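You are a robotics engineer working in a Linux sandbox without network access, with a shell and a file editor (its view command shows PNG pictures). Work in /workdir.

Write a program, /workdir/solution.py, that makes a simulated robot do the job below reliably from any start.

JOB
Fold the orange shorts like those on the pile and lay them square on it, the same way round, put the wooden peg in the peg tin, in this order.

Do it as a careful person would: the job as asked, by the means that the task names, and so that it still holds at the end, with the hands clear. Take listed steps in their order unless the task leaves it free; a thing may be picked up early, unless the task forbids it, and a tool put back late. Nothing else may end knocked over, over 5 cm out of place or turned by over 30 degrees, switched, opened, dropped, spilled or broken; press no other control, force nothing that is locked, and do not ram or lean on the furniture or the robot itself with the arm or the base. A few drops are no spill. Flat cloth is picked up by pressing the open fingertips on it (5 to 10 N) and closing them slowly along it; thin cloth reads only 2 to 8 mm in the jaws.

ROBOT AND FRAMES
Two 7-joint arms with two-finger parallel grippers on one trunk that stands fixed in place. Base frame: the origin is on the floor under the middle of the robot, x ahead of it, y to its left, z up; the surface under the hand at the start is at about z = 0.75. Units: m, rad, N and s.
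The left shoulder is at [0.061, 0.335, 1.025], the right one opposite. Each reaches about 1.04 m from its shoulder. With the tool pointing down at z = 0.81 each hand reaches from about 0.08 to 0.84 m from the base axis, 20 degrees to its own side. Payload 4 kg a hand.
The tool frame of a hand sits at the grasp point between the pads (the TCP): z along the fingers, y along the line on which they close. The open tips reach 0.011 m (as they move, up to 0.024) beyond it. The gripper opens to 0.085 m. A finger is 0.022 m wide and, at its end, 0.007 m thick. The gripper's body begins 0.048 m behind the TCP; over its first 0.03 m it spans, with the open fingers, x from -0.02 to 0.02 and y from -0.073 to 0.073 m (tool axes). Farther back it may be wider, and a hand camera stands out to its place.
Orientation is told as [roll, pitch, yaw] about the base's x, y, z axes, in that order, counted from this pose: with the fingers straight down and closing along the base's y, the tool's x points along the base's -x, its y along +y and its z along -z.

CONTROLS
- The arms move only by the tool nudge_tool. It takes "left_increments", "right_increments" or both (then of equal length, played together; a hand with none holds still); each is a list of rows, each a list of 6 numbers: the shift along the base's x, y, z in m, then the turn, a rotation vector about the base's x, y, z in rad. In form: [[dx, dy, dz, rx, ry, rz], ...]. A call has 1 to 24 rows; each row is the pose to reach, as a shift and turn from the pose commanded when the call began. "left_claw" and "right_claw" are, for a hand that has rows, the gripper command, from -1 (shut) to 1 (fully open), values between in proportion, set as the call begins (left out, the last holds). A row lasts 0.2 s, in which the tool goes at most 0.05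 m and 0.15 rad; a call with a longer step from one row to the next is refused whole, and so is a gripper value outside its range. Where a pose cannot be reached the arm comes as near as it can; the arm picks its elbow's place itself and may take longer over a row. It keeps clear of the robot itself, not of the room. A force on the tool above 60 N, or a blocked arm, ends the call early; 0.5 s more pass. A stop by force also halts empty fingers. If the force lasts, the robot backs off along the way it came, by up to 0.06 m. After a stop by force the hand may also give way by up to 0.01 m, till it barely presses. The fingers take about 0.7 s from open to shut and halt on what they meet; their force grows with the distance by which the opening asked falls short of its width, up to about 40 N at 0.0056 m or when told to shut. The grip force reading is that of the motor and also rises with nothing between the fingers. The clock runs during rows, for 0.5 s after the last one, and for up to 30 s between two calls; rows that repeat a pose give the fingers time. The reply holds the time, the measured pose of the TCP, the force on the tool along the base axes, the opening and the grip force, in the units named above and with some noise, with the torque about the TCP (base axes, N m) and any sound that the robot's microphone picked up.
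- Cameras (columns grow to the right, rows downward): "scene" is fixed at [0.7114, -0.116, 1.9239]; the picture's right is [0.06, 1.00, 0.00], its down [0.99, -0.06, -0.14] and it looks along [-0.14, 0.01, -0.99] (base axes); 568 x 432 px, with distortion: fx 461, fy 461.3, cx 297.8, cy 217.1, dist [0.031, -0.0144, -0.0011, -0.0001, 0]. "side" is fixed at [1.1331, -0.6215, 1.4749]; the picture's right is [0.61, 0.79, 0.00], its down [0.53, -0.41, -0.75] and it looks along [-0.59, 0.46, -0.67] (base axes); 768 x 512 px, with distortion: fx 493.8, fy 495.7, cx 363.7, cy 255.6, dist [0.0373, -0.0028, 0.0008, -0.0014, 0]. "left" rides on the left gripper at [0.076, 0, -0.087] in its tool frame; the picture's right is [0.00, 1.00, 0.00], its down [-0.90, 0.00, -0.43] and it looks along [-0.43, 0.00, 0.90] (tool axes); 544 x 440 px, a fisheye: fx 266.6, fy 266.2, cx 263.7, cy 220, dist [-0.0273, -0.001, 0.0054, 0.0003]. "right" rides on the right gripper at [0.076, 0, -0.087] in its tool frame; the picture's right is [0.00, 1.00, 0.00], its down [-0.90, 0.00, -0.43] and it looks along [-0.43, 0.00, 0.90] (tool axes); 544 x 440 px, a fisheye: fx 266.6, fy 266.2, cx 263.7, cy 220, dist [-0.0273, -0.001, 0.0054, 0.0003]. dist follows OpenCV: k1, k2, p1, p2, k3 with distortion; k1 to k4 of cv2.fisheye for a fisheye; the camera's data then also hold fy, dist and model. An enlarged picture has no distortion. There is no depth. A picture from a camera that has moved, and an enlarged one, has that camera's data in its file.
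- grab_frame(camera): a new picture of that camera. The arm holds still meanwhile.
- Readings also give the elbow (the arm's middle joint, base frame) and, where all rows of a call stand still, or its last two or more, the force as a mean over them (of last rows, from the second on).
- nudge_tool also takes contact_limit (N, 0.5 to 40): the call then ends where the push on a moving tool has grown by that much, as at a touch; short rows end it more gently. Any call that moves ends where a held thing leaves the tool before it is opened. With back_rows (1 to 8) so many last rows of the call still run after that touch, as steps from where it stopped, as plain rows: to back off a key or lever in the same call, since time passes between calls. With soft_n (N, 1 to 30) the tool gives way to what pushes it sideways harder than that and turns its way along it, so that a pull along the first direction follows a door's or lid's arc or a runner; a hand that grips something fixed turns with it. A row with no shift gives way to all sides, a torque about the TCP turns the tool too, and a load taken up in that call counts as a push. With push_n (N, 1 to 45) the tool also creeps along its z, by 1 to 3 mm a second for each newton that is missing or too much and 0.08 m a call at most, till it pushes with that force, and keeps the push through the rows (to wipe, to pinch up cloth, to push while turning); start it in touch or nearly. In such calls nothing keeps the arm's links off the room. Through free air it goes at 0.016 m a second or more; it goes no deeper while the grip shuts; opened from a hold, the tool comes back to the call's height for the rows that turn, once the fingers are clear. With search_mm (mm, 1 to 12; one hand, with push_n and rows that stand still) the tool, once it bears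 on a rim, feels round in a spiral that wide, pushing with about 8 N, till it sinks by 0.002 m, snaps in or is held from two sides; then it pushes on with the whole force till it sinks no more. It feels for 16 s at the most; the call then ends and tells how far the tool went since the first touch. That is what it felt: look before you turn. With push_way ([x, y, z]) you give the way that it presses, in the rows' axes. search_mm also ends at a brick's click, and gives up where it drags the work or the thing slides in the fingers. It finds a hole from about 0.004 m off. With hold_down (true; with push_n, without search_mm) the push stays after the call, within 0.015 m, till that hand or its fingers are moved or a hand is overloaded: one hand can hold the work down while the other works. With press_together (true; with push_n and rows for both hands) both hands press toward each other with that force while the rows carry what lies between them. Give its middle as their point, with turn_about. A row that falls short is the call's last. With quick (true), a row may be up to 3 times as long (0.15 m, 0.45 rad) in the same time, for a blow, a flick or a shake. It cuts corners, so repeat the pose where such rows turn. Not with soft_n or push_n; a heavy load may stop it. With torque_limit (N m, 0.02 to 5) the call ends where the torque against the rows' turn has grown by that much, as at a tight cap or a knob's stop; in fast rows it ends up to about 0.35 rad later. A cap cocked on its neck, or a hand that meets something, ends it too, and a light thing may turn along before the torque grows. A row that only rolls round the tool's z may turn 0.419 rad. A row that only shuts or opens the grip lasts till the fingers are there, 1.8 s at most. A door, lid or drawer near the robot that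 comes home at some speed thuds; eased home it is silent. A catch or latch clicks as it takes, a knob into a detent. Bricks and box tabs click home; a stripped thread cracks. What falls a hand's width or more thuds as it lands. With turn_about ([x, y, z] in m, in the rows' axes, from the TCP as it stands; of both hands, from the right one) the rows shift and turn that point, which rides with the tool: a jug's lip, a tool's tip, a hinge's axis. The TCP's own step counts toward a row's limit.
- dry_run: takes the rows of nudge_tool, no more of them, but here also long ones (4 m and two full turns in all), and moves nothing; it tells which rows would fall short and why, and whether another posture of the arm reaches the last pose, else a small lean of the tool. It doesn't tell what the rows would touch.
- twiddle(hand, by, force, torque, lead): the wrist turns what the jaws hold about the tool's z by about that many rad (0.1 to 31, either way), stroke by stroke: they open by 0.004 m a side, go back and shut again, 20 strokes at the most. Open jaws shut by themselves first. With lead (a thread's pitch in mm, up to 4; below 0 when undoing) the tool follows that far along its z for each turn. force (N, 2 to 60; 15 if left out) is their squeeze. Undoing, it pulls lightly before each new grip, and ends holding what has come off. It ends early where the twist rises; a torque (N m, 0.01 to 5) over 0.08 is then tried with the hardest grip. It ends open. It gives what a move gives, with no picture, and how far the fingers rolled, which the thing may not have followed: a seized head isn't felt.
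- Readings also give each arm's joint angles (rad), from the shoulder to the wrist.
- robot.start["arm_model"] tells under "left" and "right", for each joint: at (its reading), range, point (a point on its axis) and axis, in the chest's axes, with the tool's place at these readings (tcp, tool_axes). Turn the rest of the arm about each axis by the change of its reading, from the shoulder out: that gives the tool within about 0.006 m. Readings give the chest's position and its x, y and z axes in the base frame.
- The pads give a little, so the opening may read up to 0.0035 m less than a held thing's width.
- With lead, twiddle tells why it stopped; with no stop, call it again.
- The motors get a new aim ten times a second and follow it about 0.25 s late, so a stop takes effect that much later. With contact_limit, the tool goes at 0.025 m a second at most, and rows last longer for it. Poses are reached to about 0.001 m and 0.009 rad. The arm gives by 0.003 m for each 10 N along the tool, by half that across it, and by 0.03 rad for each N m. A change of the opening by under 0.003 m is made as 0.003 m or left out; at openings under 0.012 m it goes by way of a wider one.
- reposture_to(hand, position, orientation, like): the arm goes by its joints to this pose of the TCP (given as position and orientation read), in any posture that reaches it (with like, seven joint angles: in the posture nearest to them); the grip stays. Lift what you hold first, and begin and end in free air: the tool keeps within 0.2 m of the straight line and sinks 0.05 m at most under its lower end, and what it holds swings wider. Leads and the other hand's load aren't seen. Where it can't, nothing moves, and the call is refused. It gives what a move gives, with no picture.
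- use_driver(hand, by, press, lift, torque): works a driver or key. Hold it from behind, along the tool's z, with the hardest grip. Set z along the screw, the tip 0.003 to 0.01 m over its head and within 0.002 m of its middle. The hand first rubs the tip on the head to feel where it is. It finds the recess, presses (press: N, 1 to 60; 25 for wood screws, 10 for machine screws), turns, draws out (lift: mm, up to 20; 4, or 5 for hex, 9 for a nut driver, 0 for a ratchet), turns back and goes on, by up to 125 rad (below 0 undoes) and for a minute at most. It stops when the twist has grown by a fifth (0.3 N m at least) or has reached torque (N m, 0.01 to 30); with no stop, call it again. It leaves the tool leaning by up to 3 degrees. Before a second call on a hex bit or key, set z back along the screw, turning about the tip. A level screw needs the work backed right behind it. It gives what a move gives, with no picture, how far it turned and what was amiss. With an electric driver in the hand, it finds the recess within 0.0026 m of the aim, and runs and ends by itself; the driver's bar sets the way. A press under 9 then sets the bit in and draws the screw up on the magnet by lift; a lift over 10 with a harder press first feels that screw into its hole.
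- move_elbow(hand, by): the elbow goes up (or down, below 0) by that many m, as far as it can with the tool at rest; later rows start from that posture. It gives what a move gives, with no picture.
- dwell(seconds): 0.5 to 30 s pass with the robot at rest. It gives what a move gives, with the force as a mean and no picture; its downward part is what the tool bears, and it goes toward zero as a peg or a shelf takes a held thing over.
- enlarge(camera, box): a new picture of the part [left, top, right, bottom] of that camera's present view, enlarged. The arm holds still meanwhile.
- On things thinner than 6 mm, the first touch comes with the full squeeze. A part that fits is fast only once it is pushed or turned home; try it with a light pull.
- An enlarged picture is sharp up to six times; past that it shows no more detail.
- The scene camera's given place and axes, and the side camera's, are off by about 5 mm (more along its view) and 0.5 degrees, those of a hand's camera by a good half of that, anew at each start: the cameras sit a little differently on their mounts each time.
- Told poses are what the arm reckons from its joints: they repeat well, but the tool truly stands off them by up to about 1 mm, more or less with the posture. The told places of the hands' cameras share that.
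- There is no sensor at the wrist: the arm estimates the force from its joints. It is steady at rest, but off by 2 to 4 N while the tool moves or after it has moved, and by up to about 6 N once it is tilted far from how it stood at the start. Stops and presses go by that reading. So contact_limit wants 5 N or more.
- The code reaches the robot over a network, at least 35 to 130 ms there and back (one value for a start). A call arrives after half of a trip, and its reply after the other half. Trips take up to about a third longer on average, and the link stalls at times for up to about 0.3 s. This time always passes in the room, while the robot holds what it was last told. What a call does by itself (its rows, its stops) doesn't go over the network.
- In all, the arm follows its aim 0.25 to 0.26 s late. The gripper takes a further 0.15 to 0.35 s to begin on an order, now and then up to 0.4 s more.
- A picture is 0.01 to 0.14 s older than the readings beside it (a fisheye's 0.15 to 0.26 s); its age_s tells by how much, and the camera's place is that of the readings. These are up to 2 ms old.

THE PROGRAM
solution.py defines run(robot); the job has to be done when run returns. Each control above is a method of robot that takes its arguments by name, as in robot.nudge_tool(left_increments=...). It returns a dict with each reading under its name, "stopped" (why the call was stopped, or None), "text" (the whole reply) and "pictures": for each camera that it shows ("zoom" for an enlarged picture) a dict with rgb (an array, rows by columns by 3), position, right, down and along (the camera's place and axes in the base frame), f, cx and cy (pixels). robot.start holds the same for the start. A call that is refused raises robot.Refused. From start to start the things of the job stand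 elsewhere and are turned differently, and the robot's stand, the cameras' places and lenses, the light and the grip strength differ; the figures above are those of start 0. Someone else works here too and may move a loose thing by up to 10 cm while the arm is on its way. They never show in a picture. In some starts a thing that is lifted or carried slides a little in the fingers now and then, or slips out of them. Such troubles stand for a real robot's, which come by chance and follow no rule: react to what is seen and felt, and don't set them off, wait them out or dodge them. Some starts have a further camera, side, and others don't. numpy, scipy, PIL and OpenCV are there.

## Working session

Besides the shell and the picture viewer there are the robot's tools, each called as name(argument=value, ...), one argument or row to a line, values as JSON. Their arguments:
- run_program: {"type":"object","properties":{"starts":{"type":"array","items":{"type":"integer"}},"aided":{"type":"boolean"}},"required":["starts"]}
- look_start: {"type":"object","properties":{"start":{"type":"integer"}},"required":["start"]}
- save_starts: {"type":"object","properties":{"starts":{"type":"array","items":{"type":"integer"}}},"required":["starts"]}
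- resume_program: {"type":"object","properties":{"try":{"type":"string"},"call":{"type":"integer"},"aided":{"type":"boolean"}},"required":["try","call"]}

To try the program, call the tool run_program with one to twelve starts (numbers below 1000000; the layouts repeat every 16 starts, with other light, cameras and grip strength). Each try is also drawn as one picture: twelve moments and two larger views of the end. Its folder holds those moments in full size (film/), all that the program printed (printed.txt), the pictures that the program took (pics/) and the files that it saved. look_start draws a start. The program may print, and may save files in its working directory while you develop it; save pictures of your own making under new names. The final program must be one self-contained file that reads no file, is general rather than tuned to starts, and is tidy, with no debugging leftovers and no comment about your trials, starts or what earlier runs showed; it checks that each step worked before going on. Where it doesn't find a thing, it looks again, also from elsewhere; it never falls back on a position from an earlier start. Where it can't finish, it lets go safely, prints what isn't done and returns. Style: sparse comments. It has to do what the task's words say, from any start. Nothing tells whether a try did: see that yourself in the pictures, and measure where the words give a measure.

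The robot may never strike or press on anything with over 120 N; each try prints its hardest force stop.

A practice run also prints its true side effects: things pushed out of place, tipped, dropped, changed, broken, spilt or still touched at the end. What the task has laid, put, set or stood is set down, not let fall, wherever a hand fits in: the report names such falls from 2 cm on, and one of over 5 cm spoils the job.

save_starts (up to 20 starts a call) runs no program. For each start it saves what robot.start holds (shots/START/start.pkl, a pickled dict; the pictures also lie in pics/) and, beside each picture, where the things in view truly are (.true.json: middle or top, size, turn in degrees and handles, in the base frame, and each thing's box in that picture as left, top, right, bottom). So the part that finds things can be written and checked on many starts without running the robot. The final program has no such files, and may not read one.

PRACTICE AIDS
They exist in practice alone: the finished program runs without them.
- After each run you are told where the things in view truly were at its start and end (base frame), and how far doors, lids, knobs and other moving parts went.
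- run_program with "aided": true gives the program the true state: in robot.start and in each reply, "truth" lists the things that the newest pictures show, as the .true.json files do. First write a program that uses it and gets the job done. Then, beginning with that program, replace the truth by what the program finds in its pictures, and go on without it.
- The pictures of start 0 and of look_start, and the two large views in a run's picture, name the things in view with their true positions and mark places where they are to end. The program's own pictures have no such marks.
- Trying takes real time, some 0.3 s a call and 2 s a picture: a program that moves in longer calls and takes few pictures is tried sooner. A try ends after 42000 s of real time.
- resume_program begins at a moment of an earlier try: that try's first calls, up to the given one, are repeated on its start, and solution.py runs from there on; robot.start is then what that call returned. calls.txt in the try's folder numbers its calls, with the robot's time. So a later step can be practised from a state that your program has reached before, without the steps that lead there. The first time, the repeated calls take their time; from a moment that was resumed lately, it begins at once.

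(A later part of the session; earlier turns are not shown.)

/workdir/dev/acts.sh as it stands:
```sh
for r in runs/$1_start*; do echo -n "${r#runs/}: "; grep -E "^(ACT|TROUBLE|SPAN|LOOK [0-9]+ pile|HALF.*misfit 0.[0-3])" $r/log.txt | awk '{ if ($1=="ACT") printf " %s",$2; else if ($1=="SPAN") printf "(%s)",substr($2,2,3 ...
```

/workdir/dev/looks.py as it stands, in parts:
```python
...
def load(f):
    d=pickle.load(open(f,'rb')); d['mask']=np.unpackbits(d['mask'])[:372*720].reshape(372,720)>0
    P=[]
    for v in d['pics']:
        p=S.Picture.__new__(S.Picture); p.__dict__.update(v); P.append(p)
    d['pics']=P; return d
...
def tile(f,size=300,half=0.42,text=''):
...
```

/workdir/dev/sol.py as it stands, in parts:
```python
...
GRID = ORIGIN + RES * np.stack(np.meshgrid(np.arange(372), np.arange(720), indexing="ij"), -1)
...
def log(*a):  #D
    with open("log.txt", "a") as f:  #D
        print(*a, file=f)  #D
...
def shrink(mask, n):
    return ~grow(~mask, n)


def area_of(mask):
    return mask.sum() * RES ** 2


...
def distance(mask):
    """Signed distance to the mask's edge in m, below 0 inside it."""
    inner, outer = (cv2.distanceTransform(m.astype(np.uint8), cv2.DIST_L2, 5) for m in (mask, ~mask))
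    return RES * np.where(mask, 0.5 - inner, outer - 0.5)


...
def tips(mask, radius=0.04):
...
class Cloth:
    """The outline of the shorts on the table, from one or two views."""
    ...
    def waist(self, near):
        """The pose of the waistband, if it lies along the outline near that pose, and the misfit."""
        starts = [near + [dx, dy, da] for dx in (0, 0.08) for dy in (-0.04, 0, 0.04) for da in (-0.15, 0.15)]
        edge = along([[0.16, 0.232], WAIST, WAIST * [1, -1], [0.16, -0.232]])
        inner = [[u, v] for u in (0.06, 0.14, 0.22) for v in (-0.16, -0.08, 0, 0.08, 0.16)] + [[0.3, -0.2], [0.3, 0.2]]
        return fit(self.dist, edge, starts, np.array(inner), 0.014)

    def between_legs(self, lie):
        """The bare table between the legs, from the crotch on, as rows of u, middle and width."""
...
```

```bash
cd /workdir; bash dev/acts.sh 017; echo; bash dev/acts.sh 024
```

```text
017_start27:  strip strip ends(.60) waist(.35) wipe halve [0.11 0.010 0.009] pile <0.004> strip T strip ends(.65) waist(.35) wipe halve [0.13 0.007 0.022] pile <0.000> <0.000>
017_start29:  strip strip ends(.58) waist(.35) wipe waist(.35) wipe waist(.35) wipe halve [0.18 0.015 0.019] pile <-0.003> strip T strip ends(.59) waist(.35) wipe halve [0.17 0.012 0.021] pile <-0.006> T
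017_start32:  strip strip ends(.62) waist(.35) wipe waist(.35) wipe halve [0.18 0.006 0.020] pile <0.002> strip T strip T strip ends(.63) ends(.68) waist(.35) wipe waist(.35) wipe halve [0.17 0.010 0.022] pile <-0.002>
017_start33:  strip strip ends(.59) ends(.67) waist(.35) wipe waist(.35) wipe halve [0.18 0.016 0.013] pile <0.000> strip ends(.61) ends(.64) waist(.35) wipe halve [0.16 0.013 0.019] pile <0.010> strip T strip strip ends(.58) ends T ends(.69) waist(.35) T T T T T T T T
017_start35:  strip strip ends(.67) waist(.35) wipe halve [0.13 0.008 0.011] pile <-0.001> strip T strip T strip ends(.61) ends(.68) waist(.35) wipe waist(.35) wipe halve [0.23 0.021 0.017] pile <0.006> strip strip strip ends(.61) ends(.39) ends(.49)
017_start36:  strip strip ends(.60) ends(.67) waist(.35) wipe halve [0.17 0.004 0.015] pile <-0.003> strip ends(.66) waist(.35) wipe waist(.35) wipe waist(.35) wipe halve [0.14 0.007 0.017] pile <-0.001> <0.002>
017_start37:  strip strip ends(.62) ends(.63) waist(.35) wipe halve [0.16 0.014 0.023] pile <-0.005> strip T strip ends(.59) ends(.65) waist(.35) wipe halve [0.17 0.002 0.017] pile <-0.000> T
017_start38:  strip strip ends(.62) waist(.35) wipe halve [0.13 0.015 0.022] pile <0.003> strip ends(.66) waist(.35) wipe halve [0.15 0.010 0.015] pile <0.004> strip ends(.62) ends(.59) waist(.35) wipe halve [0.13 0.012 0.012] pile <-0.001>
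017_start39:  strip strip ends(.62) waist(.35) wipe halve [0.08 0.008 0.009] pile <-0.007> strip T strip ends(.59) ends(.68) ends(.61) waist(.34) wipe halve T [0.11 0.008 0.016] pile <-0.002> T <0.000> <0.001>
017_start40:  strip strip strip ends(.64) ends(.55) ends(.62) strip strip ends(.55) ends(.46) ends(.54) strip ends(.65) ends(.41) ends(.60) waist(.35) wipe halve [0.10 0.008 0.011] pile <-0.003> strip ends(.63) ends(.65) waist(.35) wipe halve
017_start41:  strip strip ends(.58) ends(.63) waist(.35) wipe halve [0.16 0.005 0.018] pile <-0.004> strip ends(.60) ends(.68) waist(.35) wipe halve [0.14 0.004 0.013] pile <-0.004>
017_start42:  strip T strip strip ends(.60) ends(.44) ends(.56) waist(.35) wipe waist(.35) wipe halve [0.21 0.003 0.031] pile <-0.003> strip ends(.62) waist(.35) wipe halve [0.11 0.008 0.014] pile <-0.001> <0.001>

024_start5000:  strip strip ends(.61) ends(.65) waist(.35) waist(.35) waist(.35) wipe waist(.35) wipe waist(.35) wipe waist(.35) waist(.35) wipe waist(.35) waist(.35) waist(.35) ends(.63) ends(.64) ends(.54) strip ends(.54) ends(.62) waist(.35) waist(.35) waist(.35) wipe halve [0.14 0.007 0.015] pile <-0.002>
024_start5001:  strip strip ends(.61) ends(.67) waist(.35) wipe waist(.35) wipe halve [0.19 0.007 0.024] pile <-0.002>
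024_start5011:  strip strip strip ends(.53) ends(.59) ends(.55) strip ends(.58) ends(.66) waist(.35) wipe waist(.35) wipe waist(.35) wipe halve [0.24 0.022 0.017] pile <0.015> strip ends(.64) ends(.68) waist(.35) wipe waist(.35) wipe waist(.35) wipe halve [0.28 0.017 0.041] strip strip [0.37 0.047 0.007] strip ends(.66) waist(.35) wipe waist(.35) wipe waist(.35) wipe waist(.35) wipe waist(.35) wipe waist(.35) wipe waist(.35) waist(.35) waist(.35) ends(.63) ends T ends(.58) strip ends T ends(.69) waist(.35) wipe waist(.35) wipe waist(.35) wipe waist(.35) wipe waist(.35) wipe halve [0.19 0.015 0.022] pile <0.002> strip ends(.64) waist(.35) wipe halve [0.21 0.019 0.019] pile
024_start5013:  strip strip ends(.55) waist(.35) wipe halve [0.11 0.007 0.014] pile <-0.004>
024_start5014:  strip strip strip ends(.54) ends(.62) waist(.35) wipe waist(.35) wipe waist(.35) wipe halve [0.26 0.018 0.020] pile <0.011> strip ends(.62) ends(.65) waist(.35) wipe halve [0.22 0.020 0.016] pile <0.007> strip ends(.59) ends(.68) waist(.35) wipe halve [0.31 0.018 0.029] strip strip strip ends(.49) ends(.48) ends(.58) strip strip strip ends(.53) ends(.62) waist(.35) wipe waist(.35) wipe halve [0.12 0.014 0.006] pile <-0.000>
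024_start5020:  strip T strip ends(.55) ends(.42) ends(.60) strip ends(.52) ends(.61) ends(.50) strip ends(.69) waist(.35) wipe waist(.35) wipe halve [0.26 0.024 0.012] pile <0.011> strip ends(.62) waist(.35) wipe halve [0.19 0.018 0.018] pile <0.001> strip ends(.64) ends(.67) waist(.35) wipe waist(.35) wipe halve [0.25 0.018 0.015] pile <0.002>
024_start5022:  strip strip ends(.68) waist(.35) wipe halve strip strip strip ends(.62) waist(.35) wipe halve [0.11 0.009 0.013] pile <0.002> strip ends(.64) waist(.35) wipe halve [0.11 0.009 0.017] pile <0.004> strip ends(.64) ends(.62) waist(.35) wipe halve [0.12 0.017 0.019] pile <-0.003>
024_start5024:  strip strip ends(.59) waist(.35) wipe halve [0.19 0.019 0.013] pile <0.010> strip T strip ends(.61) waist(.35) wipe halve [0.19 0.022 0.010] pile <0.000>
024_start5025:  strip strip ends(.69) waist(.35) wipe halve [0.11 0.003 0.017] pile <-0.008>
024_start5028:  strip strip ends(.61) strip T strip strip ends(.62) waist(.35) wipe waist(.35) wipe halve [0.09 0.008 0.015] pile <-0.001>
024_start5031:  strip strip ends(.61) ends(.67) waist(.35) wipe halve T [0.21 0.016 0.019] pile <0.005> strip ends(.59) ends(.53) ends(.57) strip T strip strip ends(.60) waist(.35) wipe halve T ends(.50) ends(.65) waist(.35) wipe halve T [0.13 0.009 0.014] pile <0.005> strip ends(.65) T ends(.67) waist(.34) wipe halve T [0.17 0.009 0.014] pile <-0.003>
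024_start5034:  strip strip ends(.66) waist(.35) wipe waist(.35) wipe halve strip ends(.61) waist(.35) wipe halve [0.30 0.019 0.028] strip strip strip ends T strip strip T strip ends(.55) ends(.54) ends T strip ends(.60) ends(.64) waist(.35) wipe halve [0.14 0.010 0.015] pile <-0.001>
```

```bash
cd /workdir; grep -E "^(LOOK|WAIST|ACT|SITE|  at|RIDGE|HELD|HALF)" runs/024_start5000/log.txt | cut -c1-190 | head -90
```

```text
SITE [ 0.4    0.105 -0.175] cost 0.00177
SITE2 [ 0.6    0.35  -2.094] cost 0.00000
LOOK 1 area 0.044 ([[0.418, -0.026, 0.751], [0.435, -0.155, 0.751], [0.553, -0.167, 0.752], [0.569, -0.016, 0.753]], [0.498, -0.124, 0.752], 0.18, 0.859)
HALF [ 0.609  0.105 -2.839] misfit 0.79 short 0.212 out 0.006 off [0.207 0.13 ]
ACT strip
  at right [0.51 0.03 0.77 3.95 0.   0.  ]
HELD 8.8
LOOK 2 area 0.063 ([[0.699, -0.125, 0.756], [0.722, -0.369, 0.751], [0.803, -0.332, 0.752], [0.811, -0.298, 0.752]], [0.782, -0.331, 0.756], 0.24, 0.837)
HALF [ 0.783 -0.01  -2.141] misfit 0.72 short 0.122 out 0.008 off [0.22  0.339]
ACT strip
  at right [ 0.72 -0.15  0.77  2.04  0.   -0.  ]
HELD 3.6
LOOK 3 area 0.100 ([[0.782, -0.479, 0.754], [0.721, 0.069, 0.751], [0.737, 0.133, 0.753], [0.784, -0.046, 0.773]], [0.675, -0.053, 0.752], 0.4, 0.81)
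HALF [ 0.737  0.143 -2.067] misfit 0.59 short 0.156 out 0.098 off [0.111 0.222]
ACT ends
HELD 6.1 6.7
LOOK 4 area 0.142 ([[0.932, -0.2, 0.755], [0.502, 0.27, 0.764], [0.917, 0.394, 0.781], [0.664, 0.162, 0.777]], [0.781, 0.287, 0.757], 0.57, 0.801)
WAIST [0.591 0.096 0.465] misfit 0.53 0
ACT ends
HELD 5.7 4.8
LOOK 5 area 0.167 ([[0.904, -0.199, 0.756], [0.884, 0.419, 0.764], [0.502, 0.241, 0.752], [0.547, -0.122, 0.762]], [0.515, 0.062, 0.752], 0.67, 0.801)
WAIST [0.518 0.06  0.135] misfit 0.07 (array([ 0.285, -0.021,  0.016]), array([ 0.32 , -0.036,  0.194]))
ACT waist
HELD 5.3 7.6
LOOK 6 area 0.225 ([[0.796, -0.264, 0.76], [0.898, 0.322, 0.766], [0.439, 0.281, 0.751], [0.376, -0.088, 0.752]], [0.4, 0.103, 0.752], 0.91, 0.775)
WAIST [ 0.397  0.104 -0.164] misfit 0.12 (array([ 0.285, -0.003,  0.016]), array([0.46 , 0.005, 0.108]))
ACT waist
HELD 5.3 6.1
LOOK 7 area 0.222 ([[0.791, -0.259, 0.757], [0.885, 0.327, 0.764], [0.435, 0.282, 0.751], [0.38, -0.089, 0.753]], [0.396, 0.101, 0.752], 0.9, 0.779)
WAIST [ 0.394  0.104 -0.144] misfit 0.13 (array([ 0.28 , -0.004,  0.014]), array([ 0.46 , -0.035,  0.2  ]))
ACT waist
HELD 6.1 6.3
LOOK 8 area 0.222 ([[0.771, -0.269, 0.763], [0.885, 0.323, 0.763], [0.435, 0.283, 0.752], [0.377, -0.083, 0.754]], [0.395, 0.102, 0.752], 0.89, 0.781)
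WAIST [ 0.392  0.108 -0.156] misfit 0.16 (array([ 0.28 , -0.006,  0.014]), array([ 0.455, -0.005,  0.12 ]))
ACT wipe
LOOK 9 area 0.218 ([[0.844, -0.182, 0.764], [0.885, 0.323, 0.763], [0.435, 0.284, 0.752], [0.393, -0.091, 0.753]], [0.395, 0.1, 0.752], 0.87, 0.783)
WAIST [ 0.397  0.108 -0.093] misfit 0.07 (array([0.43 , 0.014, 0.006]), array([ 0.46 , -0.029,  0.12 ]))
ACT waist
HELD 6.7 6.1
LOOK 10 area 0.220 ([[0.776, -0.259, 0.765], [0.879, 0.313, 0.773], [0.435, 0.283, 0.752], [0.376, -0.083, 0.754]], [0.395, 0.104, 0.752], 0.88, 0.782)
WAIST [ 0.392  0.107 -0.149] misfit 0.14 (array([ 0.28 , -0.005,  0.012]), array([ 0.455, -0.002,  0.114]))
ACT wipe
LOOK 11 area 0.216 ([[0.846, -0.174, 0.765], [0.879, 0.313, 0.773], [0.434, 0.283, 0.752], [0.39, -0.091, 0.752]], [0.395, 0.101, 0.752], 0.87, 0.782)
WAIST [ 0.397  0.107 -0.088] misfit 0.07 (array([0.425, 0.013, 0.004]), array([ 0.46 , -0.035,  0.136]))
ACT waist
HELD 6.3 6.7
LOOK 12 area 0.221 ([[0.777, -0.26, 0.765], [0.88, 0.314, 0.771], [0.437, 0.283, 0.752], [0.377, -0.084, 0.752]], [0.395, 0.104, 0.752], 0.89, 0.783)
WAIST [ 0.393  0.106 -0.152] misfit 0.13 (array([ 0.28 , -0.003,  0.012]), array([ 0.46 , -0.001,  0.12 ]))
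ACT wipe
LOOK 13 area 0.217 ([[0.844, -0.178, 0.765], [0.88, 0.314, 0.771], [0.436, 0.283, 0.752], [0.389, -0.092, 0.751]], [0.394, 0.101, 0.752], 0.87, 0.783)
WAIST [ 0.398  0.108 -0.097] misfit 0.07 (array([0.43 , 0.015, 0.004]), array([ 0.46 , -0.024,  0.118]))
ACT waist
HELD 6.3 5.3
LOOK 14 area 0.220 ([[0.781, -0.252, 0.766], [0.869, 0.334, 0.761], [0.439, 0.281, 0.752], [0.375, -0.084, 0.754]], [0.394, 0.104, 0.752], 0.89, 0.784)
WAIST [ 0.392  0.108 -0.153] misfit 0.16 (array([0.275, 0.   , 0.01 ]), array([0.455, 0.01 , 0.118]))
ACT waist
HELD 7.6 6.3
LOOK 15 area 0.214 ([[0.761, -0.23, 0.77], [0.867, 0.311, 0.772], [0.44, 0.283, 0.752], [0.373, -0.082, 0.752]], [0.389, 0.103, 0.752], 0.86, 0.793)
WAIST [ 0.386  0.109 -0.159] misfit 0.19 (array([ 0.275, -0.004,  0.01 ]), array([ 0.45 , -0.001,  0.116]))
ACT wipe
LOOK 16 area 0.211 ([[0.823, -0.146, 0.766], [0.867, 0.311, 0.772], [0.434, 0.283, 0.752], [0.38, -0.089, 0.753]], [0.388, 0.1, 0.752], 0.84, 0.793)
WAIST [ 0.388  0.109 -0.1  ] misfit 0.08 (array([0.42 , 0.016, 0.006]), array([ 0.455, -0.044,  0.154]))
ACT waist
HELD 8.8 5.7
LOOK 17 area 0.217 ([[0.78, -0.246, 0.765], [0.87, 0.314, 0.769], [0.452, 0.284, 0.752], [0.376, -0.082, 0.752]], [0.399, 0.102, 0.752], 0.87, 0.786)
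WAIST [ 0.392  0.112 -0.169] misfit 0.19 (array([0.275, 0.004, 0.002]), array([0.455, 0.019, 0.12 ]))
ACT waist
HELD 7.1 6.3
LOOK 18 area 0.198 ([[0.766, -0.24, 0.765], [0.841, 0.219, 0.752], [0.454, 0.273, 0.753], [0.374, -0.083, 0.752]], [0.391, 0.1, 0.752], 0.79, 0.788)
WAIST [ 0.384  0.106 -0.158] misfit 0.14 (array([0.275, 0.006, 0.014]), array([0.45 , 0.019, 0.12 ]))
ACT waist
HELD 4.8 7.6
LOOK 19 area 0.190 ([[0.759, -0.234, 0.765], [0.825, 0.206, 0.757], [0.462, 0.247, 0.759], [0.371, -0.082, 0.751]], [0.402, 0.091, 0.751], 0.76, 0.794)
WAIST [ 0.385  0.103 -0.19 ] misfit 0.13 (array([0.26 , 0.019, 0.016]), array([0.43 , 0.033, 0.1  ]))
ACT ends
HELD 4.0 4.0
LOOK 20 area 0.124 ([[0.911, -0.192, 0.765], [0.589, 0.318, 0.762], [0.886, 0.369, 0.752], [0.612, 0.143, 0.758]], [0.728, 0.293, 0.756], 0.5, 0.795)
HALF [ 0.791  0.487 -2.211] misfit 0.65 short 0.106 out 0.216 off [-0.214  0.097]
ACT ends
HELD 2.7 5.7
LOOK 21 area 0.092 ([[0.919, -0.188, 0.754], [0.838, 0.385, 0.756], [0.68, 0.329, 0.77], [0.732, 0.176, 0.778]], [0.826, 0.256, 0.754], 0.37, 0.796)
HALF [ 0.724  0.376 -1.799] misfit 0.76 short 0.095 out 0.072 off [-0.085  0.094]
ACT ends
HELD 6.1 5.7
LOOK 22 area 0.110 ([[0.901, -0.171, 0.754], [0.693, 0.402, 0.752], [0.949, 0.378, 0.773], [0.675, 0.118, 0.752]], [0.796, 0.272, 0.756], 0.43, 0.808)
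HALF [ 0.704  0.417 -1.69 ] misfit 0.61 short 0.076 out 0.099 off [-0.11   0.057]
ACT strip
  at left [0.71 0.12 0.77 3.36 0.   0.  ]
HELD 4.8
LOOK 23 area 0.091 ([[0.724, 0.068, 0.751], [0.744, 0.002, 0.751], [0.804, 0.201, 0.752], [0.79, 0.497, 0.751]], [0.904, 0.348, 0.756], 0.37, 0.806)
```

```bash
cd /workdir; python3 dev/looks.py 380 5 6 15 024_start5000; cat > dev/t28.py <<'E'
import sys,glob; sys.path.insert(0,'/workdir/dev')
import numpy as np,cv2,looks,sol as S
np.set_printoptions(linewidth=220,suppress=True,precision=3)
def cloth_of(d):
    c=S.Cloth.__new__(S.Cloth); c.mask=d['mask']; c.dist=S.distance(c.mask); c.area=S.area_of(c.mask)
    c.rim=S.GRID[c.mask&~S.shrink(c.mask,1)]; c.middle=S.GRID[c.mask].mean(0); c.tips=S.tips(c.mask); return c
if __name__=='__main__':
  for a in sys.argv[1:]:
    w=a.split('.'); d=looks.load(f'/workdir/runs/{w[0]}_start{w[1]}/look{int(w[2]):02d}.pkl'); c=cloth_of(d)
    lie,mis=min((c.waist(n) for n in (d['site'],np.array([0.47,d['site'][1],0]))),key=lambda f:f[1])
    r=c.between_legs(lie); print(a,lie,mis); print((r.T*1000).round().astype(int))
E
python3 dev/t28.py 024.5000.6 024.5000.7 024.5000.8 024.5000.9 024.5000.14 024.5000.17
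```

```text
024.5000.6 [ 0.398  0.103 -0.165] 0.1147770807147026
[[280 285 290 295 300 305 310 315 320 325 330 335 340 345 350 355 360 365 370 375 380 385 390 395 400 405 410 415 420 425 430 435 440 445 450 455 460]
 [  0  -3  -2  -2  -1  -1  -2   0  -1   0  -1  -1   1   1   0   0   0   2   1   1   2   1   2   2   4   3   4   3   4   4   4   5   4   6   5   7   5]
 [  2  20  26  34  40  44  46  50  52  54  56  60  60  64  66  70  70  74  76  76  78  80  82  82  86  88  90  92  94  94  94  96  98 102 104 108 112]]
024.5000.7 [ 0.394  0.104 -0.145] 0.1279839724302292
[[280 285 290 295 300 305 310 315 320 325 330 335 340 345 350 355 360 365 370 375 380 385 390 395 400 405 410 415 420 425 430 435 440 445 450 455]
 [ -4  -4  -4  -3  -3  -3  -3  -1  -2  -2  -1  -1  -1  -2  -1  -2  -1  -1  -1  -1  -1  -2   0   0   1   0   0   0   0   1   1   2   2   3   4   3]
 [ 18  26  30  36  40  44  48  48  50  54  56  60  60  62  64  66  72  72  72  76  76  78  78  82  84  86  86  90  90  96  96  98  98 104 106 112]]
024.5000.8 [ 0.392  0.108 -0.157] 0.15194877982139587
[[280 285 290 295 300 305 310 315 320 325 330 335 340 345 350 355 360 365 370 375 380 385 390 395 400 405 410 415 420 425 430 435 440 445 450 455]
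 [ -7  -6  -6  -5  -5  -5  -7  -7  -6  -7  -6  -7  -7  -8  -6  -6  -7  -7  -7  -7  -8  -6  -7  -8  -7  -8  -6  -7  -6  -7  -8  -5  -5  -6  -4  -6]
 [ 16  26  34  36  40  44  48  48  54  56  58  60  64  66  70  70  72  76  80  84  86  86  88  90  92  94  98 100 102 104 106 108 112 114 118 126]]
024.5000.9 [ 0.397  0.108 -0.094] 0.06610657274723053
[[425 430 435 440 445 450 455 460]
 [ 13  15  14  16  16  14 -17 -31]
 [  4   8  10  14  14  22  92 128]]
024.5000.14 [ 0.392  0.108 -0.153] 0.15532593429088593
[[275 280 285 290 295 300 305 310 315 320 325 330 335 340 345 350 355 360 365 370 375 380 385 390 395 400 405 410 415 420 425 430 435 440 445 450 455]
 [  0   1   2   3   2   1   2   1   2   2   3   2   4   3   3   4   3   3   5   5   4   5   5   5   5   5   7   6   6   6   5   6   7   7   7   8  11]
 [ 10  24  30  36  38  40  46  48  50  50  56  58  58  60  64  66  68  72  72  76  78  80  80  80  84  88  88  90  94  94  96 102 100 104 108 114 120]]
024.5000.17 [ 0.392  0.112 -0.169] 0.1806088089942932
[[275 280 285 290 295 300 305 310 315 320 325 330 335 340 345 350 355 360 365 370 375 380 385 390 395 400 405 410 415 420 425 430 435 440 445 450]
 [  3   5   4   4   5   5   5   4   5   6   6   6   5   6   5   6   6   7   6   8   7   8   8   9   9   9   9  10   9  11  10  10  12  13  13  15]
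 [  4  20  26  34  36  40  44  46  48  50  54  54  56  58  60  62  66  68  70  74  76  78  78  80  80  84  84  90  92  92  94  98  98 104 108 112]]
```

View /tmp/s.png

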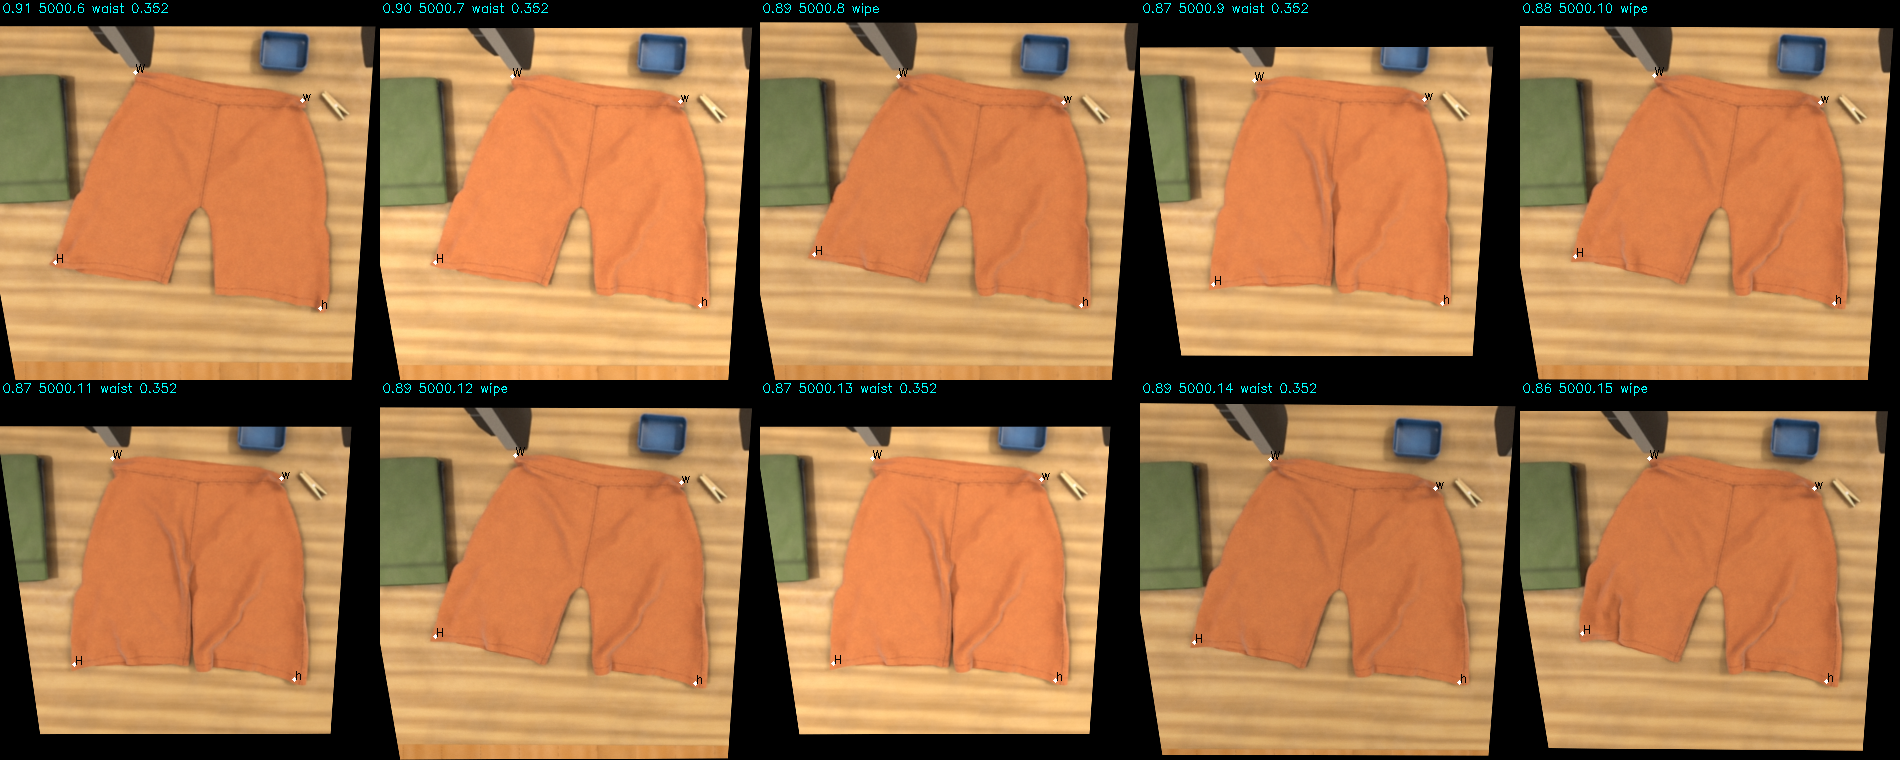

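```bash
cd /workdir; cat > dev/pairs.py <<'E'
import sys,glob,re; sys.path.insert(0,'/workdir/dev')
import numpy as np,cv2,looks,sol as S
def halves(run):
    out=[]
    for r in sorted(glob.glob(f'/workdir/runs/{run}_start*')):
        L=open(r+'/log.txt').read().split('\n'); k=0
        for i,l in enumerate(L):
            if l.startswith('LOOK'): k=int(l.split()[1])
            if l.startswith('ACT halve'):
                rest=L[i+1:]; 
                at=rest[0]; 
                nxt=next((j for j,x in enumerate(rest) if x.startswith('LOOK')),None)
                if nxt is None: continue
                seg=rest[:nxt+2]
                held=[x for x in seg if x.startswith(('HELD','RIDGE'))]
                half=[x for x in seg if x.startswith('HALF')]
                m=re.search(r'misfit (\S+) short (\S+) out (\S+)',half[0]).groups() if half else ('1','1','1')
                nw=0
                for x in L[:i][::-1]:
                    if x.startswith('ACT waist'): nw+=1
                    elif x.startswith('ACT') and 'wipe' not in x: break
                out.append(dict(run=r,k=k,at=at,held=held,m=tuple(map(float,m)),nw=nw,T=any(x.startswith('TROUBLE') for x in seg)))
    return out
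if __name__=='__main__':
    for run in sys.argv[1].split(','):
        H=halves(run)
        for h in H: print(h['run'].split('/')[-1],h['k'],'nw',h['nw'],h['m'],h['held'],'T' if h['T'] else '',h['at'][:150])
    if len(sys.argv)>2:
        size,cols,lo,hi=map(int,sys.argv[2:6]); ims=[]
        for h in H[lo:hi]:
            n=h['run'].split('start')[1]
            ims.append(np.vstack([looks.tile(f"{h['run']}/look{h['k']+j:02d}.pkl",size,0.33,text=f"{n}.{h['k']+j} "+(str(h['m']) if j else 'nw %d'%h['nw'])) for j in (0,1)]))
        ims+=[ims[0]*0]*(-len(ims)%cols); cv2.imwrite('/tmp/s.png',np.vstack([np.hstack(ims[i:i+cols]) for i in range(0,len(ims),cols)]))
E
python3 dev/pairs.py 017,024 310 6 0 12
```

```text
017_start27 6 nw 1 (0.11, 0.01, 0.009) ['HELD 6.8 6.4', 'RIDGE 6.0 6.4']    at [0.018 0.004] [0.395 0.006 0.006] gap 0.205 [ 0.34 -0.06  0.77  3.22  0.7   0.06] [ 0.72 -0.03  0.76  3.22  0.1   0.01]
017_start27 14 nw 1 (0.13, 0.007, 0.022) ['HELD 8.4 4.0', 'RIDGE 8.0 4.0']    at [0.018 0.004] [0.395 0.007 0.008] gap 0.201 [ 0.34 -0.06  0.77  3.2   0.6   0.03] [ 0.72 -0.03  0.76  3.2   0.1   0.01]
017_start29 10 nw 3 (0.18, 0.015, 0.019) ['HELD 7.2 4.0', 'RIDGE 7.2 4.0']    at [0.018 0.004] [0.395 0.012 0.006] gap 0.204 [0.33 0.04 0.77 3.18 0.3  0.01] [0.7  0.06 0.76 3.18 0.2  0.01]
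017_start29 18 nw 1 (0.17, 0.012, 0.021) ['HELD 7.6 4.0', 'RIDGE 6.8 4.0']    at [0.015 0.004] [ 0.395 -0.011  0.008] gap 0.205 [ 0.33  0.04  0.76  3.06  0.   -0.  ] [ 0.71 -0.01  0.76  3.06  0.1  -0.01]
017_start32 8 nw 2 (0.18, 0.006, 0.02) ['HELD 9.6 3.8', 'RIDGE 6.7 3.8']    at [0.021 0.004] [ 0.395 -0.01   0.01 ] gap 0.207 [ 0.33  0.    0.77  3.08  0.1  -0.01] [ 0.7  -0.03  0.76  3.08  0.   -0.  ]
017_start32 20 nw 2 (0.17, 0.01, 0.022) ['HELD 8.0 6.7', 'RIDGE 7.0 6.4']    at [0.018 0.004] [ 0.395 -0.01   0.01 ] gap 0.208 [ 0.32  0.    0.77  3.13  0.2  -0.  ] [ 0.7  -0.02  0.76  3.13  0.   -0.  ]
017_start33 9 nw 2 (0.18, 0.016, 0.013) ['HELD 7.2 6.8', 'RIDGE 6.1 4.0']    at [0.015 0.004] [0.395 0.01  0.006] gap 0.166 [0.32 0.13 0.77 3.26 0.2  0.02] [0.7  0.18 0.77 3.26 0.5  0.06]
017_start33 17 nw 1 (0.16, 0.013, 0.019) ['HELD 7.2 4.7', 'RIDGE 7.2 4.0']    at [0.018 0.004] [0.395 0.011 0.008] gap 0.183 [0.33 0.13 0.77 3.24 0.3  0.03] [0.7  0.18 0.77 3.24 0.5  0.05]
017_start35 6 nw 1 (0.13, 0.008, 0.011) ['HELD 8.0 4.4', 'RIDGE 7.6 4.0']    at [0.015 0.004] [0.395 0.013 0.004] gap 0.198 [0.33 0.11 0.77 3.2  0.3  0.02] [0.71 0.14 0.76 3.2  0.4  0.03]
017_start35 18 nw 2 (0.23, 0.021, 0.017) ['HELD 8.0 7.6', 'RIDGE 7.2 7.2']    at [0.018 0.004] [0.395 0.011 0.004] gap 0.200 [0.33 0.11 0.77 3.2  0.3  0.02] [0.71 0.14 0.76 3.2  0.4  0.02]
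017_start36 7 nw 1 (0.17, 0.004, 0.015) ['HELD 6.0 6.4', 'RIDGE 5.6 5.6']    at [0.015 0.004] [0.395 0.023 0.008] gap 0.203 [0.34 0.11 0.77 3.26 0.5  0.06] [0.72 0.17 0.77 3.26 0.5  0.06]
017_start36 18 nw 3 (0.14, 0.007, 0.017) ['HELD 7.2 8.8', 'RIDGE 6.8 4.8']    at [0.015 0.004] [0.395 0.017 0.008] gap 0.185 [0.34 0.11 0.77 3.29 0.4  0.06] [0.71 0.18 0.77 3.29 0.49 0.07]
017_start37 7 nw 1 (0.16, 0.014, 0.023) ['HELD 7.9 4.0', 'RIDGE 7.9 4.0']    at [0.015 0.004] [ 0.395 -0.017  0.012] gap 0.213 [ 0.32  0.12  0.77  3.11  0.1  -0.  ] [ 0.7   0.09  0.76  3.11  0.3  -0.01]
017_start37 16 nw 1 (0.17, 0.002, 0.017) ['HELD 5.6 4.0', 'RIDGE 5.3 4.0']    at [0.015 0.004] [0.395 0.004 0.01 ] gap 0.206 [0.32 0.12 0.77 3.22 0.3  0.02] [0.7  0.15 0.76 3.22 0.4  0.03]
017_start38 6 nw 1 (0.13, 0.015, 0.022) ['HELD 7.6 6.9', 'RIDGE 6.0 5.3']    at [0.015 0.004] [0.395 0.022 0.01 ] gap 0.199 [ 0.41 -0.07  0.77  3.21  0.9   0.06] [ 0.8  -0.03  0.76  3.21  0.3   0.02]
017_start38 13 nw 1 (0.15, 0.01, 0.015) ['HELD 7.6 3.9', 'RIDGE 6.0 3.9']    at [0.015 0.004] [ 0.395 -0.013  0.012] gap 0.204 [ 0.43 -0.09  0.77  3.18  0.9   0.04] [ 0.82 -0.09  0.76  3.18  0.3   0.01]
017_start38 21 nw 1 (0.13, 0.012, 0.012) ['HELD 8.0 3.9', 'RIDGE 6.0 3.9']    at [0.015 0.004] [ 0.395 -0.018  0.006] gap 0.199 [ 0.42 -0.09  0.77  3.17  0.8   0.02] [ 0.81 -0.1   0.76  3.17  0.3   0.01]
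017_start39 6 nw 1 (0.08, 0.008, 0.009) ['HELD 9.2 4.0', 'RIDGE 9.2 4.0']    at [0.018 0.004] [0.395 0.02  0.006] gap 0.197 [0.38 0.07 0.77 3.28 0.59 0.08] [0.76 0.14 0.77 3.28 0.5  0.07]
017_start39 16 nw 1 (0.11, 0.008, 0.016) ['HELD 6.5 7.9', 'RIDGE 4.8 5.6'] T   at [0.015 0.004] [0.395 0.013 0.008] gap 0.205 [0.38 0.07 0.77 3.27 0.59 0.08] [0.76 0.13 0.77 3.27 0.5  0.06]
017_start40 18 nw 1 (0.1, 0.008, 0.011) ['HELD 7.9 4.0', 'RIDGE 7.7 3.5']    at [0.015 0.004] [ 0.395 -0.006  0.01 ] gap 0.201 [ 0.41  0.07  0.77  3.02  0.2  -0.02] [ 0.79  0.02  0.76  3.02  0.4  -0.05]
017_start41 7 nw 1 (0.16, 0.005, 0.018) ['HELD 5.9 4.0', 'RIDGE 5.6 4.0']    at [0.018 0.004] [ 0.395 -0.012  0.006] gap 0.207 [ 0.33  0.06  0.77  3.12  0.1  -0.  ] [ 0.7   0.03  0.76  3.12  0.2  -0.  ]
017_start41 15 nw 1 (0.14, 0.004, 0.013) ['HELD 7.7 4.3', 'RIDGE 7.7 4.3']    at [0.015 0.004] [ 0.395 -0.02   0.006] gap 0.202 [ 0.32  0.06  0.76  3.12  0.   -0.  ] [ 0.7   0.02  0.76  3.12  0.1  -0.  ]
017_start42 11 nw 2 (0.21, 0.003, 0.031) ['HELD 5.9 4.9', 'RIDGE 5.6 4.9']    at [0.018 0.004] [ 0.395 -0.019  0.004] gap 0.201 [ 0.42 -0.07  0.77  3.12  0.6  -0.01] [ 0.8  -0.1   0.76  3.12  0.3  -0.01]
017_start42 18 nw 1 (0.11, 0.008, 0.014) ['HELD 7.3 4.6', 'RIDGE 6.6 4.6']    at [0.018 0.004] [0.395 0.017 0.004] gap 0.200 [ 0.41 -0.07  0.77  3.17  0.8   0.03] [ 0.79 -0.04  0.76  3.17  0.3   0.01]
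024_start5000 29 nw 3 (0.14, 0.007, 0.015) ['HELD 4.8 3.6', 'RIDGE 4.8 3.6']    at [0.015 0.004] [ 0.41  -0.003  0.012] gap 0.215 [ 0.4   0.11  0.77  2.91  0.1  -0.02] [ 0.78  0.01  0.76  2.91  0.39 -0.09]
024_start5001 9 nw 2 (0.19, 0.007, 0.024) ['HELD 5.6 5.9', 'RIDGE 5.6 4.4']    at [0.015 0.004] [ 0.41  -0.019  0.008] gap 0.214 [ 0.32  0.06  0.77  3.13  0.1  -0.  ] [ 0.71  0.03  0.76  3.13  0.2  -0.  ]
024_start5011 16 nw 3 (0.24, 0.022, 0.017) ['HELD 9.6 6.9', 'RIDGE 9.6 4.8']    at [0.018 0.004] [0.41  0.011 0.004] gap 0.215 [0.33 0.11 0.77 3.15 0.3  0.  ] [0.72 0.12 0.76 3.15 0.4  0.  ]
024_start5011 28 nw 3 (0.28, 0.017, 0.041) ['HELD 7.2 6.9', 'RIDGE 6.9 5.1']    at [0.018 0.004] [0.41  0.    0.002] gap 0.206 [0.33 0.12 0.77 3.15 0.2  0.  ] [0.72 0.12 0.76 3.15 0.4  0.  ]
024_start5011 64 nw 5 (0.19, 0.015, 0.022) ['HELD 7.5 9.9', 'RIDGE 7.2 8.7']    at [0.018 0.004] [ 0.41  -0.009  0.004] gap 0.201 [0.33 0.1  0.77 3.15 0.1  0.  ] [0.72 0.09 0.76 3.15 0.3  0.  ]
024_start5011 71 nw 1 (0.21, 0.019, 0.019) ['HELD 7.2 5.1', 'RIDGE 6.3 5.1']    at [0.018 0.004] [ 0.41 -0.02  0.01] gap 0.216 [ 0.32  0.1   0.77  3.1   0.1  -0.  ] [ 0.72  0.06  0.76  3.1   0.3  -0.01]
024_start5013 6 nw 1 (0.11, 0.007, 0.014) ['HELD 6.8 4.8', 'RIDGE 6.0 4.4']    at [0.015 0.004] [0.41  0.012 0.006] gap 0.192 [0.32 0.12 0.77 3.23 0.3  0.03] [0.72 0.17 0.77 3.23 0.5  0.04]
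024_start5014 12 nw 3 (0.26, 0.018, 0.02) ['HELD 6.4 6.4', 'RIDGE 5.3 4.8']    at [0.015 0.004] [0.41  0.01  0.006] gap 0.179 [ 0.42 -0.09  0.77  3.26  0.89  0.1 ] [ 0.82 -0.03  0.76  3.26  0.4   0.05]
024_start5014 20 nw 1 (0.22, 0.02, 0.016) ['HELD 6.4 3.6', 'RIDGE 5.3 3.6']    at [0.018 0.004] [0.41  0.018 0.006] gap 0.161 [ 0.43 -0.09  0.77  3.3   0.89  0.14] [ 0.82 -0.02  0.76  3.3   0.4   0.06]
024_start5014 28 nw 1 (0.31, 0.018, 0.029) ['HELD 6.4 4.8', 'RIDGE 5.3 4.5']    at [0.015 0.004] [0.41  0.009 0.008] gap 0.176 [ 0.43 -0.08  0.77  3.27  0.89  0.11] [ 0.82 -0.03  0.76  3.27  0.4   0.05]
024_start5014 44 nw 2 (0.12, 0.014, 0.006) ['HELD 8.1 5.9', 'RIDGE 5.3 5.9']    at [0.018 0.004] [0.41  0.007 0.012] gap 0.175 [ 0.42 -0.08  0.77  3.29  0.89  0.13] [ 0.81 -0.02  0.76  3.29  0.4   0.06]
024_start5020 16 nw 2 (0.26, 0.024, 0.012) ['HELD 6.0 4.0', 'RIDGE 5.6 4.0']    at [0.021 0.004] [ 0.41  -0.011  0.008] gap 0.201 [ 0.38 -0.06  0.77  3.17  0.6   0.02] [ 0.77 -0.06  0.76  3.17  0.2   0.01]
024_start5020 23 nw 1 (0.19, 0.018, 0.018) ['HELD 7.2 4.4', 'RIDGE 6.8 4.0']    at [0.015 0.004] [ 0.41  -0.021  0.012] gap 0.202 [ 0.37 -0.07  0.77  3.18  0.6   0.02] [ 0.77 -0.08  0.76  3.18  0.2   0.01]
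024_start5020 33 nw 2 (0.25, 0.018, 0.015) ['HELD 6.8 6.8', 'RIDGE 6.0 5.2']    at [0.015 0.004] [0.41  0.016 0.006] gap 0.200 [ 0.37 -0.06  0.77  3.25  0.8   0.09] [ 0.77 -0.    0.76  3.25  0.3   0.03]
024_start5022 6 nw 1 (0.46, 0.116, 0.01) ['HELD 6.3 4.8', 'RIDGE 5.2 4.8']    at [0.015 0.004] [0.41  0.018 0.006] gap 0.199 [0.33 0.02 0.77 3.22 0.4  0.03] [0.73 0.06 0.76 3.22 0.3  0.02]
024_start5022 13 nw 1 (0.11, 0.009, 0.013) ['HELD 5.2 7.8', 'RIDGE 5.2 5.9']    at [0.015 0.004] [0.41  0.013 0.008] gap 0.202 [0.32 0.02 0.77 3.25 0.4  0.04] [0.71 0.07 0.76 3.25 0.2  0.02]
024_start5022 20 nw 1 (0.11, 0.009, 0.017) ['HELD 7.0 5.2', 'RIDGE 7.0 5.2']    at [0.015 0.004] [ 0.41  -0.021  0.012] gap 0.210 [ 0.32  0.01  0.77  3.11  0.1  -0.  ] [ 0.71 -0.02  0.76  3.11  0.1  -0.  ]
024_start5022 28 nw 1 (0.12, 0.017, 0.019) ['HELD 6.3 4.4', 'RIDGE 5.2 4.4']    at [0.018 0.004] [0.41  0.006 0.01 ] gap 0.199 [0.32 0.03 0.77 3.23 0.3  0.03] [0.71 0.06 0.76 3.23 0.2  0.02]
024_start5024 6 nw 1 (0.19, 0.019, 0.013) ['HELD 8.0 9.2', 'RIDGE 7.6 6.9']    at [0.018 0.004] [0.41  0.015 0.008] gap 0.209 [ 0.34 -0.01  0.77  3.18  0.5   0.02] [0.74 0.01 0.76 3.18 0.2  0.01]
024_start5024 14 nw 1 (0.19, 0.022, 0.01) ['HELD 8.5 7.1', 'RIDGE 8.0 6.9']    at [0.015 0.004] [0.41  0.018 0.01 ] gap 0.210 [ 0.34 -0.01  0.77  3.19  0.5   0.03] [0.73 0.03 0.76 3.19 0.2  0.01]
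024_start5025 6 nw 1 (0.11, 0.003, 0.017) ['HELD 5.1 3.5', 'RIDGE 4.7 3.5']    at [0.015 0.004] [0.41  0.014 0.006] gap 0.170 [0.32 0.15 0.77 3.2  0.2  0.01] [0.71 0.18 0.77 3.2  0.6  0.03]
024_start5028 12 nw 2 (0.09, 0.008, 0.015) ['HELD 6.0 6.5', 'RIDGE 5.5 6.0']    at [0.015 0.004] [0.41  0.    0.002] gap 0.205 [0.33 0.11 0.77 3.34 0.49 0.1 ] [0.72 0.18 0.77 3.34 0.49 0.1 ]
024_start5031 7 nw 1 (0.21, 0.016, 0.019) ['HELD 6.5 4.2', 'RIDGE 5.3 3.4'] T   at [0.015 0.004] [0.41  0.007 0.004] gap 0.209 [0.39 0.06 0.77 3.3  0.69 0.11] [0.78 0.13 0.77 3.3  0.59 0.09]
024_start5031 20 nw 1 (1.0, 1.0, 1.0) ['HELD 6.5 8.0', 'RIDGE 6.1 7.2'] T   at [0.015 0.004] [0.41  0.006 0.006] gap 0.200 [0.38 0.07 0.77 3.29 0.59 0.09] [0.77 0.13 0.77 3.29 0.59 0.09]
024_start5031 25 nw 1 (0.13, 0.009, 0.014) ['HELD 6.8 4.2', 'RIDGE 6.1 4.2'] T   at [0.015 0.004] [0.41  0.011 0.004] gap 0.195 [0.38 0.07 0.77 3.29 0.59 0.09] [0.77 0.13 0.77 3.29 0.59 0.09]
024_start5031 33 nw 1 (0.17, 0.009, 0.014) ['HELD 5.7 4.2', 'RIDGE 5.3 3.4'] T   at [0.015 0.004] [0.41  0.007 0.008] gap 0.210 [0.38 0.06 0.77 3.31 0.69 0.11] [0.78 0.13 0.77 3.31 0.59 0.1 ]
024_start5034 8 nw 2 (0.44, 0.028, 0.046) ['HELD 6.5 9.2', 'RIDGE 5.1 8.4']    at [0.015 0.004] [ 0.41  -0.025  0.008] gap 0.204 [ 0.38 -0.09  0.77  3.15  0.7   0.01] [ 0.79 -0.11  0.76  3.15  0.2   0.  ]
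024_start5034 13 nw 1 (0.3, 0.019, 0.028) ['HELD 5.7 4.1', 'RIDGE 4.1 4.1']    at [0.015 0.004] [0.41  0.015 0.008] gap 0.181 [ 0.37 -0.09  0.77  3.29  0.89  0.13] [ 0.77 -0.02  0.76  3.29  0.3   0.04]
024_start5034 29 nw 1 (0.14, 0.01, 0.015) ['HELD 6.7 4.1', 'RIDGE 6.5 4.1']    at [0.015 0.004] [ 0.41  -0.015  0.008] gap 0.196 [ 0.38 -0.09  0.77  3.17  0.7   0.02] [ 0.78 -0.09  0.76  3.17  0.2   0.01]
```

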